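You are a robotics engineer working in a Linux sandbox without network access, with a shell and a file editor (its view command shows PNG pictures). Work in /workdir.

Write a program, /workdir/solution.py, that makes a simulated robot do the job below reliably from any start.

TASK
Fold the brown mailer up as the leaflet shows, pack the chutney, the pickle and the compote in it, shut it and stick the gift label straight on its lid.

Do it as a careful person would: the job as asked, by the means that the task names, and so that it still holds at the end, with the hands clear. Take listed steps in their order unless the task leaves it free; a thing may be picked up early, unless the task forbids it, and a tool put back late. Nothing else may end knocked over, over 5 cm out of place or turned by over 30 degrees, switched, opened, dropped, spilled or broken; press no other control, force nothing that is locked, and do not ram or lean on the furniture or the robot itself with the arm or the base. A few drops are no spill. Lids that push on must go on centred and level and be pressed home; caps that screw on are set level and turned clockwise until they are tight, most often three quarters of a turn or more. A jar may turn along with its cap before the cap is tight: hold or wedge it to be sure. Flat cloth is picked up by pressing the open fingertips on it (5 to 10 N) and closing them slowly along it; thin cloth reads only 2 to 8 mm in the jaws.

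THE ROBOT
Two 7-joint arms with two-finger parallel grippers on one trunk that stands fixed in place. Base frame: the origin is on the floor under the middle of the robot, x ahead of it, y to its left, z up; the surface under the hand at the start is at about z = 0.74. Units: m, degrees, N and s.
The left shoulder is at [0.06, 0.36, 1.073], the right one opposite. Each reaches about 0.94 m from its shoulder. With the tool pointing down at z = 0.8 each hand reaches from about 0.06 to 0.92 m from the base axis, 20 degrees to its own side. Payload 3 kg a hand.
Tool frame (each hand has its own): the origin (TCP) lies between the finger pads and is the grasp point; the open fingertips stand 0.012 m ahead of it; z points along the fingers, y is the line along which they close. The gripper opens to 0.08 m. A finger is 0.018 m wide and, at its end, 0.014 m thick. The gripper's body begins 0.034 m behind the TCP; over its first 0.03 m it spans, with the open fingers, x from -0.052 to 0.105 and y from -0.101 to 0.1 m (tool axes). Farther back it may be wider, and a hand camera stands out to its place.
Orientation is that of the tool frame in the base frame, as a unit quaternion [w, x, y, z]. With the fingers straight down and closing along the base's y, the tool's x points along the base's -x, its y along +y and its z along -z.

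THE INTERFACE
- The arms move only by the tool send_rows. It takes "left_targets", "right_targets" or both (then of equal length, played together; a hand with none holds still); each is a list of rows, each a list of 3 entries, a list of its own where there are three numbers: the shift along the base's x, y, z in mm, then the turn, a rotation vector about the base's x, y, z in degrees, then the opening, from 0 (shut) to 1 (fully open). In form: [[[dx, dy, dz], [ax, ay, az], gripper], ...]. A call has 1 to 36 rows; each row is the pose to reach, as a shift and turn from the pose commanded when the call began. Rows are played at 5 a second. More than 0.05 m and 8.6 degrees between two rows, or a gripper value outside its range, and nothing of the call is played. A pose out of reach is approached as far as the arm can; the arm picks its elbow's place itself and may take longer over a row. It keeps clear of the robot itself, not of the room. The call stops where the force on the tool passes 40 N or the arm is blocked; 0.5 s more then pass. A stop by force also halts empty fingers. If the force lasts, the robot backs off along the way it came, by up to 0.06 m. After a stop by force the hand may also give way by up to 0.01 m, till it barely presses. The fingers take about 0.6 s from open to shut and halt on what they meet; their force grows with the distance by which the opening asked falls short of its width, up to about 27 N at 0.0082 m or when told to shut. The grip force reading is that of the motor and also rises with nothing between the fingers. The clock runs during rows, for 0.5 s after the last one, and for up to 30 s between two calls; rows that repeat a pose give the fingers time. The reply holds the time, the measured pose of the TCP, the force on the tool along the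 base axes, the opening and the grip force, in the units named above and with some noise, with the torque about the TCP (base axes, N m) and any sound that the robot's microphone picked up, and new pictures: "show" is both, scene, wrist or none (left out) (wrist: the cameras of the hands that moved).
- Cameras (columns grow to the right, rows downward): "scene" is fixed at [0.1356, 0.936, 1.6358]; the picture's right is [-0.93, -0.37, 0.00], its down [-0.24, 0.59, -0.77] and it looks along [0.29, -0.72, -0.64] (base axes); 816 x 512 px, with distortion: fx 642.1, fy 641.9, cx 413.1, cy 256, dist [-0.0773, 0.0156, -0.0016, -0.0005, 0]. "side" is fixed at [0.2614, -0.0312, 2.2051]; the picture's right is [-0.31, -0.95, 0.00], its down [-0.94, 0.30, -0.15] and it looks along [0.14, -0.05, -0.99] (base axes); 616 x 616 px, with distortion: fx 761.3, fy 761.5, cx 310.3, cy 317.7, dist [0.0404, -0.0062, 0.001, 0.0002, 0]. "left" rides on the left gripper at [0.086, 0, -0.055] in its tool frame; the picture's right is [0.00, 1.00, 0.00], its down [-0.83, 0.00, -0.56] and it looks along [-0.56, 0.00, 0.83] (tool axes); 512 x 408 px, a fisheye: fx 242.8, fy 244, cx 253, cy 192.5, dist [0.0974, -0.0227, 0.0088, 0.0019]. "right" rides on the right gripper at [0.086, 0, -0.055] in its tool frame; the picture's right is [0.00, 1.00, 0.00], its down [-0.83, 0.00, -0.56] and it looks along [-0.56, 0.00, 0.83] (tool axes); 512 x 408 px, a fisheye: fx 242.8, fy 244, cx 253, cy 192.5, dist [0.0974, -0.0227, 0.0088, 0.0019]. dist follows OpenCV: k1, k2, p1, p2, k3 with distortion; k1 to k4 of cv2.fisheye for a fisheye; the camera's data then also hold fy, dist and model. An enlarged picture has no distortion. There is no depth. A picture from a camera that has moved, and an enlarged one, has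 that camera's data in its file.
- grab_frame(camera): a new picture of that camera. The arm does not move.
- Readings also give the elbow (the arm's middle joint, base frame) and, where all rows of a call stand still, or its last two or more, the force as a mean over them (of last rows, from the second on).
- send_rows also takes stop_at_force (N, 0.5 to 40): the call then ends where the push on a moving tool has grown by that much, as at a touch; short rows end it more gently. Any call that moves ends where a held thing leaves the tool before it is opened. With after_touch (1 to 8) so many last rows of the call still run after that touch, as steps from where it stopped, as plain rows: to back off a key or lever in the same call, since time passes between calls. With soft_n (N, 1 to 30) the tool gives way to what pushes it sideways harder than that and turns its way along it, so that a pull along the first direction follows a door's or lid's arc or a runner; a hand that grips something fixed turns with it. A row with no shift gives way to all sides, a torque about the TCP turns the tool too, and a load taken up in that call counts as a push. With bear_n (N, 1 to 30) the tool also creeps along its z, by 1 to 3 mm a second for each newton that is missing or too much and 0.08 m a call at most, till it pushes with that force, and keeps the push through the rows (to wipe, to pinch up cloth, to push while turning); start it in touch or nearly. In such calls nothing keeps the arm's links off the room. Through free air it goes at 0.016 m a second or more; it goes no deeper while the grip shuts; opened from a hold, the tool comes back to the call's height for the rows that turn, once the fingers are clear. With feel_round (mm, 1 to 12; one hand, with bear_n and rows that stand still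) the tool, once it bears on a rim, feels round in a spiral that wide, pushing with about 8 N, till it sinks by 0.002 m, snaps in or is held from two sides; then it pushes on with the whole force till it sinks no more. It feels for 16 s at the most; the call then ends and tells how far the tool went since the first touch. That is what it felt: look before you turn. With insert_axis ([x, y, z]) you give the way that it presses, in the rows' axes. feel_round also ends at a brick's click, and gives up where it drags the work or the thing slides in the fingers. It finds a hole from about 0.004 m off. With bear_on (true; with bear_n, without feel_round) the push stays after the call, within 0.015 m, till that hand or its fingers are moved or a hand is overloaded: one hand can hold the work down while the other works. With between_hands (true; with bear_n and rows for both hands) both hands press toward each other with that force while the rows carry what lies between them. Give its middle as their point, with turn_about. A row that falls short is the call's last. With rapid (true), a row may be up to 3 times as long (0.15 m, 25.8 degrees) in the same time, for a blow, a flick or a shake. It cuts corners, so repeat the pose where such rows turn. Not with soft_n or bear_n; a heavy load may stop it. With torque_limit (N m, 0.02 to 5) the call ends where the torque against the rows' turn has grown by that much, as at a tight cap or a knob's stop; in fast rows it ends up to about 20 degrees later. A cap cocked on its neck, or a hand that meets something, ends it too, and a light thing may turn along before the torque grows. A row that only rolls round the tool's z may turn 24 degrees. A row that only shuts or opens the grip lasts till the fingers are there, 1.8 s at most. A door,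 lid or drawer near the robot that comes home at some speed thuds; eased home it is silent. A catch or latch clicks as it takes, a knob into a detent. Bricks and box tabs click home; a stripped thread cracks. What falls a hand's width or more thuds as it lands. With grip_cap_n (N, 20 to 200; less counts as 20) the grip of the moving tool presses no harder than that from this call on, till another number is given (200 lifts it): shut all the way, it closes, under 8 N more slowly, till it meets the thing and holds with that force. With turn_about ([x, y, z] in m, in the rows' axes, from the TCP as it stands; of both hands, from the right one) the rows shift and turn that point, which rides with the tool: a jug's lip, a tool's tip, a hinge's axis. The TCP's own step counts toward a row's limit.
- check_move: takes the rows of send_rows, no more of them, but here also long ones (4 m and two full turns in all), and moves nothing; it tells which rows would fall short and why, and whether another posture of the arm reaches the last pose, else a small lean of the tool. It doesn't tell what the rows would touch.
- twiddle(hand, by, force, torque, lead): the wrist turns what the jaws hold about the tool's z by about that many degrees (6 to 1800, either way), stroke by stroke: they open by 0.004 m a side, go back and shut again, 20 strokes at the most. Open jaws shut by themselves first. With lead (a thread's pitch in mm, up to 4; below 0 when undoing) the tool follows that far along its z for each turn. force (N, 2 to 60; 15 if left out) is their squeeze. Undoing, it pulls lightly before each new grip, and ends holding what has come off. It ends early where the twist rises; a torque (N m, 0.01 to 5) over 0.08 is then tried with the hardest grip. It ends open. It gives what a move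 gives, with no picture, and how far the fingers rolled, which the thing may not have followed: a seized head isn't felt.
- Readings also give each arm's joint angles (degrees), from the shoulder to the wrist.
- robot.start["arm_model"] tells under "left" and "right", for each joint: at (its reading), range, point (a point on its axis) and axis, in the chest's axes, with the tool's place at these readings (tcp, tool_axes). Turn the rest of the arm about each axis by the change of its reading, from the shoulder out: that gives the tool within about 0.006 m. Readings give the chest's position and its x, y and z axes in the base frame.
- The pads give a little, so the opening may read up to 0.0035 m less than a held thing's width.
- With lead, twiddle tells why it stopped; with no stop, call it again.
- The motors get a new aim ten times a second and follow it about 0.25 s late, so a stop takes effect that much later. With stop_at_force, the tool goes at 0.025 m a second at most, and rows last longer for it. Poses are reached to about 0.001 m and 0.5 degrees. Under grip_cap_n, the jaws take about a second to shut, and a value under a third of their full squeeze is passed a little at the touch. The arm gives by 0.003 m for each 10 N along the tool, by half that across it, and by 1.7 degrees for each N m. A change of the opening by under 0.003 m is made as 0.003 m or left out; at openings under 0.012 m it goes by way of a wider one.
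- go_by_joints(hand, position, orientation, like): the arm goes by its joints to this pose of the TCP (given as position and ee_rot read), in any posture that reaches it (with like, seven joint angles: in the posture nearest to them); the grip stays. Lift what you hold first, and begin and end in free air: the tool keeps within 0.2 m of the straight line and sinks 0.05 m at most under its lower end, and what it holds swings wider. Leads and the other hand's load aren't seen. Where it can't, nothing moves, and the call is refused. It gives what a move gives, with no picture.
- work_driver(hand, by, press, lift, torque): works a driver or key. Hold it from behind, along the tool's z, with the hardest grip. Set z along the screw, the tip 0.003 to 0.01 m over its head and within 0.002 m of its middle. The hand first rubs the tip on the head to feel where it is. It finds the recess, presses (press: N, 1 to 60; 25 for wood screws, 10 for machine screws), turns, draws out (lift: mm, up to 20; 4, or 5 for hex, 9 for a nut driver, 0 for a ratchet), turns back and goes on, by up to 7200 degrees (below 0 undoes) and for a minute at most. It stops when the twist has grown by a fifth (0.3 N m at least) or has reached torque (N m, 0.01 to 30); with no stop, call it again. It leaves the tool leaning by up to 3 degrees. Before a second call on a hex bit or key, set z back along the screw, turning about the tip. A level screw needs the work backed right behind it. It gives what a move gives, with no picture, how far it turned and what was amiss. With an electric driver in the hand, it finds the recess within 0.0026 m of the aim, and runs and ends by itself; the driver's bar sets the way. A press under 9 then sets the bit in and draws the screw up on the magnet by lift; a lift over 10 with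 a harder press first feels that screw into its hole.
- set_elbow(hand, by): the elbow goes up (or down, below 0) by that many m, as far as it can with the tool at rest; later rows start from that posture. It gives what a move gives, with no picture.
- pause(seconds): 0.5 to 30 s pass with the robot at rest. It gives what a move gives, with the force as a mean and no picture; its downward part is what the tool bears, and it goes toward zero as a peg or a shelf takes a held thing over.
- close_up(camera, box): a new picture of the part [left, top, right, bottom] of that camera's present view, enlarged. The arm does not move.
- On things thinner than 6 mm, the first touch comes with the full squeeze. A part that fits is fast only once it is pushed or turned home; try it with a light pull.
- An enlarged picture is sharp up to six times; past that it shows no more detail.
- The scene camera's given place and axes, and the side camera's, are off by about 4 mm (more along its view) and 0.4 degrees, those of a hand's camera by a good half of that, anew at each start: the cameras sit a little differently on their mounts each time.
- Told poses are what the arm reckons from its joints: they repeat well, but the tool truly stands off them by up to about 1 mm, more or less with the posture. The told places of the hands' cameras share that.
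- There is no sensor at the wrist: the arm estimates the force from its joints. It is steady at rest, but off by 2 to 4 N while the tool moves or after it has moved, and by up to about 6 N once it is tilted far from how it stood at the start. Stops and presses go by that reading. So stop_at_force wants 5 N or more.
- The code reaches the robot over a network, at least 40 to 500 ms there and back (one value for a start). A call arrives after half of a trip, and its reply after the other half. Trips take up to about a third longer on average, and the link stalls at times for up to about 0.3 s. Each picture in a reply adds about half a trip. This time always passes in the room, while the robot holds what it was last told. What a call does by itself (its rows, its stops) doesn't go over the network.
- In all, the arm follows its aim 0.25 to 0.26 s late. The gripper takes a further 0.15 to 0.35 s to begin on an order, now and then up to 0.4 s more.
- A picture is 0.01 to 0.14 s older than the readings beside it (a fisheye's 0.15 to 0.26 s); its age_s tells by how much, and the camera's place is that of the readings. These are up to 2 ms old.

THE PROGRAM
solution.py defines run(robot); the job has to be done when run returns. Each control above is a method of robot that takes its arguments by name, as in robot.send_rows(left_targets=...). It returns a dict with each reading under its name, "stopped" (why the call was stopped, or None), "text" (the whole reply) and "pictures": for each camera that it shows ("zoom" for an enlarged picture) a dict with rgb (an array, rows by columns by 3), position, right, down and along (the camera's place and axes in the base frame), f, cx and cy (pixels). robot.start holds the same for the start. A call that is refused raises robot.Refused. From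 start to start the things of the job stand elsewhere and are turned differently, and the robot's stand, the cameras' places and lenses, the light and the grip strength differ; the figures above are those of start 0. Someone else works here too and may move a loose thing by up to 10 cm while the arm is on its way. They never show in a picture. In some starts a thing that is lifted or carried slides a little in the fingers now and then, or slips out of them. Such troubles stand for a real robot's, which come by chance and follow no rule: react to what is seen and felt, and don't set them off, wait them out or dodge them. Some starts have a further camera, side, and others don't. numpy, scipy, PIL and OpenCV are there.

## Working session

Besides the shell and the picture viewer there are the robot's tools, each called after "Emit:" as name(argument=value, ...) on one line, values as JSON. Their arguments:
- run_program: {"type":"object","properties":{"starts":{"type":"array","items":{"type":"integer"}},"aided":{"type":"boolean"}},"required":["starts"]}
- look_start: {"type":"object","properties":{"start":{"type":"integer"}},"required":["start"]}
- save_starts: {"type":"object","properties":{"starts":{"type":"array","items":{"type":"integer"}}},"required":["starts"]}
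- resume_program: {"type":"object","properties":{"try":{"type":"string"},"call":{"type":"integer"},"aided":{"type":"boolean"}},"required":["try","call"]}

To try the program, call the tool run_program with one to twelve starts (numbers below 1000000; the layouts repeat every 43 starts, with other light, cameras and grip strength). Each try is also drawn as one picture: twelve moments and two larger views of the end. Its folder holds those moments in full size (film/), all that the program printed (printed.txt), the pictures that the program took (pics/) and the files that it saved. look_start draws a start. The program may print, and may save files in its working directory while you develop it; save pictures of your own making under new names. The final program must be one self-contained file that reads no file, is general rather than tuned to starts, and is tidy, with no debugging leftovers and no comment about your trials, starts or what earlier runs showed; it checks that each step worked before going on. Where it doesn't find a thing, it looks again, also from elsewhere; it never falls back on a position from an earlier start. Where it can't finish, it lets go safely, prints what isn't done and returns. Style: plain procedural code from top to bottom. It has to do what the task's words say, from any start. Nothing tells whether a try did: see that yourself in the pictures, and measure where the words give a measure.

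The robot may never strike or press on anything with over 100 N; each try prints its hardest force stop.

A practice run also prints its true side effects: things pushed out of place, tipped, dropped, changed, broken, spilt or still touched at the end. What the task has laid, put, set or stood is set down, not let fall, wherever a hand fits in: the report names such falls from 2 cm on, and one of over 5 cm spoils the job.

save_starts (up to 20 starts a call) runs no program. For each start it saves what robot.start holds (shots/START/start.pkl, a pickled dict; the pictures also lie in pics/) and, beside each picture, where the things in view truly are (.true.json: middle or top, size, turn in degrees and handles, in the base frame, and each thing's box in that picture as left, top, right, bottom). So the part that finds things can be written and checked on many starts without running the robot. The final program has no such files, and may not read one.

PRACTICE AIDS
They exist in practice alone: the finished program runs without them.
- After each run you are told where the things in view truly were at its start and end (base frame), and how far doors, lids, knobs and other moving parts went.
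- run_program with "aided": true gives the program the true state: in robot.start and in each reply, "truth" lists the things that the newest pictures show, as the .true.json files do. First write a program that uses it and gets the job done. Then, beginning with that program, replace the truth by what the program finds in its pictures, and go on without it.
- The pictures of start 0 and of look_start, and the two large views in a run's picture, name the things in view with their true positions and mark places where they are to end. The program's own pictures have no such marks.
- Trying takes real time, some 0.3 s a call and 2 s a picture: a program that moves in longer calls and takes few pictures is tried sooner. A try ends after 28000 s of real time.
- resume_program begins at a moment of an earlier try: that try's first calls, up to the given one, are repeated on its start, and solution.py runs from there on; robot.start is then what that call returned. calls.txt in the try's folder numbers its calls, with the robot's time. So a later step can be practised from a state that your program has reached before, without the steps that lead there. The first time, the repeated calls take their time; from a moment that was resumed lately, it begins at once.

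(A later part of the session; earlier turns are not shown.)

Emit:
run_program(starts=[20,16,41], aided=true)

```text
start 20: the program ran to its end; ended at 422 s after 271 calls; force stops 0; side effects: jam box right front ear is still touched; jam box right back ear is still touched; picture: runs/071_start20/film.png
truly, at the start (base frame, m): brown mailer middle [0.396, 0.033, 0.741], turned -91.0 degrees; chutney middle [0.334, 0.341, 0.762], turned 143.0 degrees; brown mailer inside top [0.4, 0.033, 0.743], turned -91.0 degrees; pickle middle [0.546, 0.314, 0.762], turned -163.0 degrees; compote middle [0.637, 0.379, 0.762], turned -118.0 degrees; gift label middle [0.5, -0.28, 0.815], turned -82.0 degrees; brown mailer tuck flap middle [0.692, 0.03, 0.741], turned to -0.0 degrees (shut 90.0, open 0.0); brown mailer right lid wing middle [0.596, -0.092, 0.741], turned to 0.0 degrees (shut 90.0, open 0.0); brown mailer lid middle [0.596, 0.031, 0.741], turned to 0.0 degrees (shut 90.0, open 0.0); brown mailer back wall middle [0.497, 0.032, 0.741], turned to -0.0 degrees (shut 90.0, open 0.0); brown mailer right back ear middle [0.494, -0.103, 0.741], turned to 0.0 degrees (shut 90.0, open 0.0); leaflet middle [0.883, 0.132, 0.873], turned -81.0 degrees; brown mailer left inner wall middle [0.398, 0.251, 0.741], turned to 0.0 degrees (shut 90.0, open 0.0); brown mailer left lid wing middle [0.599, 0.154, 0.741], turned to 0.0 degrees (shut 90.0, open 0.0); brown mailer left wall top middle [0.398, 0.214, 0.741], turned to 0.0 degrees (shut 90.0, open 0.0); label feeder middle [0.526, -0.276, 0.777], turned -82.0 degrees
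truly, at the end (base frame, m): brown mailer middle [0.413, 0.196, 0.741], turned -87.0 degrees; chutney middle [0.489, 0.591, 0.762], turned 143.0 degrees; brown mailer inside top [0.417, 0.196, 0.743], turned -87.0 degrees; pickle middle [0.58, 0.62, 0.762], turned -148.0 degrees; compote middle [0.565, 0.531, 0.762], turned -118.0 degrees; gift label middle [0.5, -0.28, 0.815], turned -82.0 degrees; brown mailer right back ear middle [0.453, 0.094, 0.774], turned to 92.9 degrees (shut 90.0, open 0.0); brown mailer right front ear middle [0.381, 0.09, 0.775], turned to 90.6 degrees (shut 90.0, open 0.0); brown mailer left lid wing middle [0.471, 0.322, 0.876], turned to -0.4 degrees (shut 90.0, open 0.0); brown mailer right outer wall middle [0.419, 0.053, 0.742], turned to 0.1 degrees (shut 90.0, open 0.0); brown mailer right lid wing middle [0.483, 0.076, 0.877], turned to -3.6 degrees (shut 90.0, open 0.0); brown mailer left front ear middle [0.371, 0.304, 0.775], turned to 80.2 degrees (shut 90.0, open 0.0); brown mailer left back ear middle [0.444, 0.308, 0.774], turned to 79.0 degrees (shut 90.0, open 0.0); brown mailer right wall top middle [0.421, 0.015, 0.742], turned to 0.5 degrees (shut 90.0, open 0.0); brown mailer left outer wall middle [0.407, 0.339, 0.742], turned to 0.0 degrees (shut 90.0, open 0.0); brown mailer right inner wall middle [0.423, -0.019, 0.755], turned to 23.2 degrees (shut 90.0, open 0.0)
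truly, parts that move: brown mailer tuck flap turns from 90 (shut) to 0 (open) degrees: -0 at the start, -0 to -0 on the way, -0 at the end; brown mailer right lid wing turns from 90 (shut) to 0 (open) degrees: 0 at the start, -3.6 to 0.3 on the way, -3.6 at the end; brown mailer lid turns from 90 (shut) to 0 (open) degrees: 0 at the start, -1.2 to 0 on the way, -1.2 at the end; brown mailer back wall turns from 90 (shut) to 0 (open) degrees: -0 at the start, -0 to 92 on the way, 92 at the end; brown mailer right back ear turns from 90 (shut) to 0 (open) degrees: 0 at the start, 0 to 172 on the way, 92.9 at the end; brown mailer left inner wall turns from 90 (shut) to 0 (open) degrees: 0 at the start, 0 to 24.3 on the way, 22.4 at the end; brown mailer left lid wing turns from 90 (shut) to 0 (open) degrees: 0 at the start, -0.4 to 1.1 on the way, -0.4 at the end; brown mailer left wall top turns from 90 (shut) to 0 (open) degrees: 0 at the start, -0.1 to 0.5 on the way, 0.2 at the end
FAILED in fold_left RuntimeError('the left wall did not latch')

start 16: the program ran to its end; ended at 285 s after 206 calls; force stops 2, the hardest at 40 N; side effects: jam box left side is still touched; picture: runs/071_start16/film.png
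truly, at the start (base frame, m): brown mailer middle [0.378, -0.093, 0.741], turned -101.0 degrees; chutney middle [0.329, 0.218, 0.762], turned 101.0 degrees; brown mailer inside top [0.382, -0.094, 0.743], turned -101.0 degrees; pickle middle [0.525, 0.09, 0.762], turned 108.0 degrees; compote middle [0.624, 0.234, 0.762], turned -99.0 degrees; gift label middle [0.658, -0.447, 0.815], turned -75.0 degrees; brown mailer right lid wing middle [0.553, -0.251, 0.741], turned to 0.0 degrees (shut 90.0, open 0.0); brown mailer right back ear middle [0.451, -0.244, 0.741], turned to 0.0 degrees (shut 90.0, open 0.0); brown mailer back wall middle [0.477, -0.112, 0.741], turned to -0.0 degrees (shut 90.0, open 0.0); brown mailer lid middle [0.575, -0.13, 0.741], turned to -0.0 degrees (shut 90.0, open 0.0); brown mailer right outer wall middle [0.352, -0.234, 0.741], turned to 0.0 degrees (shut 90.0, open 0.0); brown mailer tuck flap middle [0.669, -0.147, 0.741], turned to -0.0 degrees (shut 90.0, open 0.0); brown mailer right wall top middle [0.345, -0.271, 0.741], turned to 0.0 degrees (shut 90.0, open 0.0); brown mailer right inner wall middle [0.338, -0.308, 0.741], turned to 0.0 degrees (shut 90.0, open 0.0); brown mailer left lid wing middle [0.598, -0.009, 0.741], turned to 0.0 degrees (shut 90.0, open 0.0); brown mailer left back ear middle [0.5, 0.021, 0.741], turned to 0.0 degrees (shut 90.0, open 0.0)
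truly, at the end (base frame, m): brown mailer middle [0.401, -0.12, 0.742], turned -91.0 degrees; chutney middle [0.524, 0.27, 0.762], turned 101.0 degrees; brown mailer inside top [0.405, -0.12, 0.743], turned -91.0 degrees; pickle middle [0.555, 0.18, 0.762], turned 108.0 degrees; compote middle [0.624, 0.234, 0.762], turned -99.0 degrees; gift label middle [0.658, -0.447, 0.815], turned -75.0 degrees; brown mailer left wall top middle [0.403, 0.061, 0.741], turned to 0.6 degrees (shut 90.0, open 0.0); brown mailer left outer wall middle [0.403, 0.023, 0.741], turned to -0.0 degrees (shut 90.0, open 0.0); brown mailer left inner wall middle [0.404, 0.096, 0.756], turned to 23.8 degrees (shut 90.0, open 0.0); brown mailer left front ear middle [0.302, -0.013, 0.772], turned to 88.6 degrees (shut 90.0, open 0.0); brown mailer left back ear middle [0.502, -0.016, 0.772], turned to 90.9 degrees (shut 90.0, open 0.0); brown mailer right inner wall middle [0.398, -0.335, 0.756], turned to 24.6 degrees (shut 90.0, open 0.0); brown mailer right front ear middle [0.299, -0.223, 0.772], turned to 90.7 degrees (shut 90.0, open 0.0); brown mailer right wall top middle [0.398, -0.3, 0.742], turned to -0.1 degrees (shut 90.0, open 0.0); brown mailer right outer wall middle [0.399, -0.262, 0.742], turned to 0.0 degrees (shut 90.0, open 0.0); brown mailer back wall middle [0.502, -0.121, 0.742], turned to -0.0 degrees (shut 90.0, open 0.0)
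truly, parts that move: brown mailer right lid wing turns from 90 (shut) to 0 (open) degrees: 0 at the start, 0 to 0.4 on the way, 0.4 at the end; brown mailer right back ear turns from 90 (shut) to 0 (open) degrees: 0 at the start, 0 to 172 on the way, 91 at the end; brown mailer back wall turns from 90 (shut) to 0 (open) degrees: -0 at the start, -0 to -0 on the way, -0 at the end; brown mailer lid turns from 90 (shut) to 0 (open) degrees: -0 at the start, -0 to -0 on the way, 0 at the end; brown mailer right outer wall turns from 90 (shut) to 0 (open) degrees: 0 at the start, 0 to 0 on the way, 0 at the end; brown mailer tuck flap turns from 90 (shut) to 0 (open) degrees: -0 at the start, -0 to -0 on the way, -0 at the end; brown mailer right wall top turns from 90 (shut) to 0 (open) degrees: 0 at the start, -0.2 to 0.2 on the way, -0.1 at the end; brown mailer right inner wall turns from 90 (shut) to 0 (open) degrees: 0 at the start, 0 to 24.6 on the way, 24.6 at the end
FAILED in crease_blank RuntimeError('the front wall could not be creased')

start 41: the program ran to its end; ended at 423 s after 256 calls; force stops 0; side effects: jam box right side is still touched; picture: runs/071_start41/film.png
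truly, at the start (base frame, m): brown mailer middle [0.555, -0.159, 0.741], turned -110.0 degrees; chutney middle [0.719, 0.181, 0.762], turned 1.0 degrees; brown mailer inside top [0.558, -0.161, 0.743], turned -110.0 degrees; pickle middle [0.49, 0.252, 0.762], turned -149.0 degrees; compote middle [0.627, 0.17, 0.762], turned -162.0 degrees; gift label middle [0.829, -0.473, 0.815], turned -125.0 degrees; brown mailer right outer wall middle [0.505, -0.293, 0.741], turned to 0.0 degrees (shut 90.0, open 0.0); brown mailer right wall top middle [0.492, -0.329, 0.741], turned to 0.0 degrees (shut 90.0, open 0.0); brown mailer right inner wall middle [0.479, -0.364, 0.741], turned to 0.0 degrees (shut 90.0, open 0.0); brown mailer right back ear middle [0.601, -0.321, 0.741], turned to 0.0 degrees (shut 90.0, open 0.0); brown mailer right front ear middle [0.414, -0.251, 0.741], turned to -0.0 degrees (shut 90.0, open 0.0); brown mailer back wall middle [0.649, -0.195, 0.741], turned to -0.0 degrees (shut 90.0, open 0.0); brown mailer right lid wing middle [0.701, -0.345, 0.741], turned to 0.0 degrees (shut 90.0, open 0.0); brown mailer front wall middle [0.46, -0.124, 0.741], turned to 0.0 degrees (shut 90.0, open 0.0); brown mailer lid middle [0.742, -0.229, 0.741], turned to -0.0 degrees (shut 90.0, open 0.0); brown mailer left front ear middle [0.508, 0.002, 0.741], turned to -0.0 degrees (shut 90.0, open 0.0)
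truly, at the end (base frame, m): brown mailer middle [0.505, -0.007, 0.742], turned -91.0 degrees; chutney middle [0.568, 0.391, 0.762], turned 1.0 degrees; brown mailer inside top [0.509, -0.007, 0.743], turned -91.0 degrees; pickle middle [0.659, 0.42, 0.762], turned -134.0 degrees; compote middle [0.644, 0.331, 0.762], turned -148.0 degrees; gift label middle [0.829, -0.473, 0.815], turned -125.0 degrees; brown mailer right wall top middle [0.501, -0.188, 0.741], turned to 0.5 degrees (shut 90.0, open 0.0); brown mailer right outer wall middle [0.502, -0.15, 0.741], turned to -0.0 degrees (shut 90.0, open 0.0); brown mailer right inner wall middle [0.501, -0.222, 0.755], turned to 22.0 degrees (shut 90.0, open 0.0); brown mailer right front ear middle [0.429, -0.111, 0.786], turned to 89.0 degrees (shut 90.0, open 0.0); brown mailer right back ear middle [0.603, -0.113, 0.772], turned to 91.5 degrees (shut 90.0, open 0.0); brown mailer left inner wall middle [0.509, 0.208, 0.756], turned to 24.2 degrees (shut 90.0, open 0.0); brown mailer left wall top middle [0.508, 0.174, 0.742], turned to 0.5 degrees (shut 90.0, open 0.0); brown mailer front wall middle [0.411, -0.005, 0.763], turned to 37.8 degrees (shut 90.0, open 0.0); brown mailer back wall middle [0.606, -0.009, 0.741], turned to -0.0 degrees (shut 90.0, open 0.0); brown mailer left outer wall middle [0.507, 0.136, 0.741], turned to -0.0 degrees (shut 90.0, open 0.0)
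truly, parts that move: brown mailer right outer wall turns from 90 (shut) to 0 (open) degrees: 0 at the start, 0 to 0.1 on the way, -0 at the end; brown mailer right wall top turns from 90 (shut) to 0 (open) degrees: 0 at the start, -0.3 to 0.5 on the way, 0.5 at the end; brown mailer right inner wall turns from 90 (shut) to 0 (open) degrees: 0 at the start, 0 to 22.1 on the way, 22 at the end; brown mailer right back ear turns from 90 (shut) to 0 (open) degrees: 0 at the start, 0 to 172 on the way, 91.5 at the end; brown mailer right front ear turns from 90 (shut) to 0 (open) degrees: -0 at the start, -0 to 172 on the way, 89 at the end; brown mailer back wall turns from 90 (shut) to 0 (open) degrees: -0 at the start, -0 to -0 on the way, -0 at the end; brown mailer right lid wing turns from 90 (shut) to 0 (open) degrees: 0 at the start, 0 to 0.4 on the way, 0.4 at the end; brown mailer front wall turns from 90 (shut) to 0 (open) degrees: 0 at the start, -0.1 to 78.8 on the way, 37.8 at the end
FAILED in stand_walls RuntimeError('the back wall could not be raised')
```

```bash
cd /workdir; ls; ls src dev tools
```

```text
__pycache__
dev
mk.sh
pics
runs
shots
solution.py
src
start0
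tools
view
dev:
e01.py
e02.py
e03.py
e04.py
e05.py
e06.py
e07.py
e08.py
e09.py
e10.py
e11.py
e12.py
e13.py
e14.py
e15.py
e16.py
e17.py
e18.py
e19.py
e20.py
e21.py
e22.py
e23.py
e24.py
e25.py
e26.py
e27.py
e28.py
e29.py
e30.py
fold.py
lib.py

src:
dbg.py
p0_base.py
p1_model.py
p2_vision.py
p2b_things.py
p3_robot.py
p4_place.py
p5_clear.py
p6_fold.py
p9_run.py
x_drag.py
x_survey.py

tools:
cam.py
ld.py
lg.py
mont.py
off.py
pack.py
truth.py
v1.py
v2.py
v3.py
v4.py
v5.py
v6.py
v7.py
```

```bash
cd /workdir; wc -l src/*; cat src/p0_base.py src/p1_model.py src/p3_robot.py
```

```text
   89 src/dbg.py
   73 src/p0_base.py
   68 src/p1_model.py
  152 src/p2_vision.py
   57 src/p2b_things.py
  183 src/p3_robot.py
  144 src/p4_place.py
  121 src/p5_clear.py
  277 src/p6_fold.py
    7 src/p9_run.py
   14 src/x_drag.py
   18 src/x_survey.py
 1203 total
"""Fold the mailer, pack three jars in it, shut it and stick the gift label on its lid.

Lengths are in mm and angles in degrees. The box frame has its origin on the table under the
middle of the mailer's base, with x toward the lid and y to the left. A hand's pose is a
tuple (TCP position, rotation matrix, opening) in the robot's base frame.
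"""
import cv2
import numpy as np
from scipy.optimize import least_squares
from scipy.spatial.transform import Rotation

TABLE = 740.0
HANDS = ('left', 'right')
SIDE = {'left': 1, 'right': -1}
OTHER = {'left': 'right', 'right': 'left'}
DOWN = np.diag([-1.0, 1.0, -1.0])  # fingers down, closing along y, camera on the robot's side
S = {}  # what the program knows: last readings, commanded poses, the mailer's place and folds


# ---------------------------------------------------------------- geometry

def vec(*values):
    return np.array(values, float)


def sin(angle):
    return np.sin(np.radians(angle))


def cos(angle):
    return np.cos(np.radians(angle))


def along(angle):
    return vec(cos(angle), sin(angle))


def turn(rotation_vector):
    return cv2.Rodrigues(np.radians(np.array(rotation_vector, float)))[0]


def rx(angle):
    return turn((angle, 0, 0))


def ry(angle):
    return turn((0, angle, 0))


def rz(angle):
    return turn((0, 0, angle))


def turn_between(first, second):
    return np.degrees(Rotation.from_matrix(second @ first.T).as_rotvec())


def to_world(points, place=None):
    x, y, yaw = S['place'] if place is None else place
    return np.array(points, float) @ rz(yaw).T + (x, y, TABLE)


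def to_box(points, place=None):
    x, y, yaw = S['place'] if place is None else place
    return (np.array(points, float) - (x, y, TABLE)) @ rz(yaw)


def pose_at(point, rotation=DOWN, opening=0, tip=(0, 0, 12)):
    """The pose that puts the tool's point `tip` on a point of the box frame."""
    rotation = rz(S['place'][2]) @ rotation
    return to_world(point) - rotation @ vec(*tip), rotation, opening


# ---------------------------------------------------------------- the mailer's panels

def mirrored(half):
    return half + [(x, -y) for x, y in half[::-1]]


def cut_panels():
    """Each panel of the flat blank: parent, a point on its crease, outward direction, outline."""
    panels = {
        'base': (None, (0, 0), (1, 0), mirrored([(-66.5, 108.5), (66.5, 108.5)])),
        'back': ('base', (66.5, 0), (1, 0), mirrored([(66.5, 104.5), (135.5, 104.5)])),
        'front': ('base', (-66.5, 0), (-1, 0),
                  mirrored([(-124, 0), (-127.5, 8), (-135.5, 11.5), (-135.5, 104.5), (-66.5, 104.5)])),
        'lid': ('back', (135.5, 0), (1, 0), mirrored([(135.5, 97), (265.5, 97)])),
        'tuck': ('lid', (265.5, 0), (1, 0),
                 mirrored([(265.5, 92), (307, 92), (317, 89.3), (324.3, 82), (327, 72)])),
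    }
    ear = [(70.5, 105), (132, 105), (131.5, 141.5), (117, 167), (70.5, 167)]
    inner = [(64, 184.3), (60.8, 251), (47, 251), (47, 253.5), (22, 253.5), (22, 251)]
    wing = [(258.5, 97), (237, 156.5), (193, 156.5), (164, 138.5), (151, 126.5), (144, 117), (139.5, 106),
            (138.5, 97)]
    for hand, side in SIDE.items():
        for name, parent, crease, outline in (
                ('back ear', 'back', 105, ear),
                ('front ear', 'front', 105, [(-x, y) for x, y in ear]),
                ('outer', 'base', 108.5, [(67.5, 108.5), (67.5, 177.5), (-67.5, 177.5), (-67.5, 108.5)]),
                ('ridge', hand + ' outer', 177.5, [(64, 177.5), (64, 184.3), (-64, 184.3), (-64, 177.5)]),
                ('inner', hand + ' ridge', 184.3, inner + [(-x, y) for x, y in inner[::-1]]),
                ('wing', 'lid', 97, wing)):
            panels[hand + ' ' + name] = (parent, (0, side * crease), (0, side),
                                         [(x, side * y) for x, y in outline])
    return panels


def outline_marks(panels):
    """Points every few mm round each panel: panel number, place and direction of the edge."""
    marks = []
    for number, panel in enumerate(panels.values()):
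        corners = np.array(panel[3], float)
        for a, b in zip(corners, np.roll(corners, -1, 0)):
            length = np.linalg.norm(b - a)
            count = int(np.ceil(length / 4))
            marks += [(number, *(a + (b - a) * (i + 0.5) / count), *(b - a) / length) for i in range(count)]
    marks = np.array(marks)
    return marks[:, 0].astype(int), np.pad(marks[:, 1:3], ((0, 0), (0, 1))), np.pad(marks[:, 3:], ((0, 0), (0, 1)))


PANELS = cut_panels()
MARK_PANEL, MARK_POINT, MARK_DIRECTION = outline_marks(PANELS)


def panel_frames(folds):
    """Rotations and shifts that take each panel from the flat blank to its folded place."""
    frames = {None: (np.eye(3), np.zeros(3))}
    for name, (parent, crease, outward, _) in PANELS.items():
        rotation, shift = frames[parent]
        bend = turn(vec(outward[1], -outward[0], 0) * folds[name])
        pivot = vec(*crease, 1.5)
        frames[name] = rotation @ bend, shift + rotation @ (pivot - bend @ pivot)
    return [np.array([frames[name][i] for name in PANELS]) for i in (0, 1)]


def folded(points, panel, place, folds):
    """Where points of the flat blank, each on the panel of that number, are in the world."""
    rotations, shifts = panel_frames(folds)
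    return to_world(np.einsum('nij,nj->ni', rotations[panel], points) + shifts[panel], place)


# ---------------------------------------------------------------- moving the arms

def command(name, **arguments):
    reply = getattr(S['robot'], name)(**arguments)
    if 'left_position' in reply:
        S['last'] = reply
    return reply


def measured(hand):
    w, x, y, z = S['last'][hand + '_ee_rot']
    return np.array(S['last'][hand + '_position']) * 1000, Rotation.from_quat([x, y, z, w]).as_matrix()


def adopt_measured(hand):
    S[hand] = (*measured(hand), S[hand][2])


def force(hand):
    return np.array(S['last'][hand + '_contact_force']) @ rz(S['place'][2])


def gap(hand):
    return S['last'][hand + '_opening'] * 1000


def tip_of(hand, tip=(0, 0, 12)):
    position, rotation = measured(hand)
    return to_box(position + rotation @ vec(*tip))


def shifted(pose, shift=(0, 0, 0), opening=None):
    """The pose moved along the box's axes, maybe with another opening."""
    return pose[0] + rz(S['place'][2]) @ vec(*shift), pose[1], pose[2] if opening is None else opening


def blend(first, second, part):
    return (first[0] + (second[0] - first[0]) * part, turn(turn_between(first[1], second[1]) * part) @ first[1],
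            first[2] + (second[2] - first[2]) * part)


def move_both(paths, speed=150, dwell=0, **options):
    """Play equally long lists of poses, one list a hand. True unless the robot stopped or fell short."""
    rows = {hand: [] for hand in paths}
    for legs in zip(*(zip([S[hand]] + path, path) for hand, path in paths.items())):
        seconds = max(max(np.linalg.norm(b[0] - a[0]) / speed, np.linalg.norm(turn_between(a[1], b[1])) / 40)
                      for a, b in legs)
        count = max(int(np.ceil(seconds * 5)), 1)
        for hand, (a, b) in zip(paths, legs):
            rows[hand] += [blend(a, b, (i + 1) / count) for i in range(count)]
    rows = {hand: poses + poses[-1:] * dwell for hand, poses in rows.items()}
    S['heard'] = ''
    for first in range(0, max(map(len, rows.values())), 36):
        chunk = {hand: poses[first:first + 36] for hand, poses in rows.items()}
        reply = command('send_rows', **options, **{
            hand + '_targets': [[(position - S[hand][0]).tolist(), turn_between(S[hand][1], rotation).tolist(),
                                 float(np.clip(opening / 80, 0, 1))] for position, rotation, opening in poses]
            for hand, poses in chunk.items()})
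        lines = reply['text'].split('\n')
        S['heard'] += ' '.join(line for line in lines if line.startswith('heard'))
        S.update({hand: poses[-1] for hand, poses in chunk.items()})
        # A stop takes the measured pose as the commanded one for both hands, a shortfall for that hand.
        halted = [hand for hand in HANDS
                  if reply['stopped'] or any(line.startswith(hand) and 'out of reach' in line for line in lines)]
        for hand in halted:
            adopt_measured(hand)
        if halted:
            return False
    return True


def move(hand, *poses, **options):
    return move_both({hand: list(poses)}, **options)


def rise(hand, height=90):
    return move(hand, shifted(S[hand], (0, 0, height)))


def set_jaws(hand, opening, dwell=3):
    return move(hand, shifted(S[hand], opening=opening), dwell=dwell)


def arm_chain(hand, angles):
    """The TCP's position and rotation, and a point on each joint's axis, for these joint angles."""
    model = S['arm_model'][hand]
    rotation, shift = np.array(S['last']['chest axes']).T, np.array(S['last']['chest position']) * 1000
    joints = []
    for axis, point, change in zip(model['axis'], np.array(model['point']) * 1000, np.array(angles) - model['at']):
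        joints.append(rotation @ point + shift)
        bend = turn(np.array(axis) * change)
        rotation, shift = rotation @ bend, shift + rotation @ (point - bend @ point)
    return rotation @ np.array(model['tcp']) * 1000 + shift, rotation @ np.array(model['tool_axes']).T, joints


def swivel(hand, joints):
    """How far the elbow is swung outward from the upright plane through shoulder and wrist."""
    line, elbow = joints[5] - joints[1], joints[3] - joints[1]
    level = np.cross((0, 0, 1), line)
    upward = np.cross(line, level) / np.linalg.norm(line)
    return SIDE[hand] * np.degrees(np.arctan2(elbow @ level, elbow @ upward))


def go_by_joints(hand, pose, elbow=30):
    """Go to a pose in free air, in the posture whose elbow is swung outward by `elbow`."""
    low, high = np.array(S['arm_model'][hand]['range']).T

    def misses(angles):
        position, rotation, joints = arm_chain(hand, angles)
        return np.r_[position - pose[0], 3 * turn_between(pose[1], rotation), 0.2 * (swivel(hand, joints) - elbow)]

    postures = [least_squares(misses, vec(0, 25, -10 * SIDE[hand], 130, 0, 25, roll), bounds=(low + 3, high - 3),
                              max_nfev=60) for roll in (-135, -45, 45)]
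    x, y, z, w = Rotation.from_matrix(pose[1]).as_quat()
    command('go_by_joints', hand=hand, position=(pose[0] / 1000).tolist(), orientation=[w, x, y, z],
            like=min(postures, key=lambda posture: round(posture.cost, 2)).x.tolist())
    S[hand] = (pose[0], pose[1], S[hand][2])


def look(*hands):
    """Fresh views from the hands' cameras, taken once the arms are at rest."""
    command('pause', seconds=0.5)
    return [make_view(hand, command('grab_frame', camera=hand)['pictures'][hand]) for hand in hands]


def raise_elbow(hand):
    """Rows can let the elbow sink toward the robot's middle or far out; this brings it back up."""
    if not -20 < swivel(hand, arm_chain(hand, S['last'][hand + '_joint angles'])[2]) < 60:
        command('set_elbow', hand=hand, by=0.3)


def hover(hand, pose, height=140):
    """Go up, then across to above the pose, with the TCP at least this high over the table."""
    position, rotation, opening = S[hand]
    level = max(TABLE + height, pose[0][2])
    arrived = move(hand, (vec(*position[:2], max(level, position[2])), rotation, opening),
                   (vec(*pose[0][:2], level), pose[1], pose[2]), speed=220)
    raise_elbow(hand)
    return arrived


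def press_down(hand, newtons):
    """Lower the hand till it bears on what is under it with this force."""
    for _ in range(6):
        missing = newtons - (force(hand)[2] - S['unloaded'][hand])
        if abs(missing) < 3:
            return
        move(hand, shifted(S[hand], (0, 0, -np.clip(missing / 3.2, -5, 5))), speed=12)


def touch_down(hand, pose, newtons):
    """From just above a surface, bear on it at this pose."""
    S['unloaded'][hand] = force(hand)[2]
    move(hand, shifted(pose, (0, 0, -newtons / 5)), speed=15)
    press_down(hand, newtons)


def observe(hands, *doubtful):
    """Look at the mailer and update its place and folds; those named may be far from what was expected."""
    for attempt in range(3):
        views = look(*hands)
        if attempt:
            S['place'] = search_mailer(views, 120, 30)
        for name in doubtful:
            S['folds'][name] = scan_fold(views, name)
        slack = {name: 3 for name, angle in S['folds'].items() if angle > 3}
        slack.update({name: 0.7 for name in S['locked']}, **dict.fromkeys(doubtful, 8))
        place, folds, _, count, share = fit_mailer(views, slack)
        S['fit'] = count, share
        if count > 25 and share > 0.6:
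            S['place'], S['folds'] = place, folds
            return
    raise RuntimeError('the mailer is lost from sight')


def start_up(robot):
    S.update(robot=robot, last=robot.start, arm_model=robot.start['arm_model'], place=vec(500, 0, 0),
             folds=dict.fromkeys(PANELS, 0.0), mount={hand: np.zeros(6) for hand in HANDS}, white={},
             unloaded={}, locked=[])
    for hand in HANDS:
        S[hand] = (*measured(hand), gap(hand))
```

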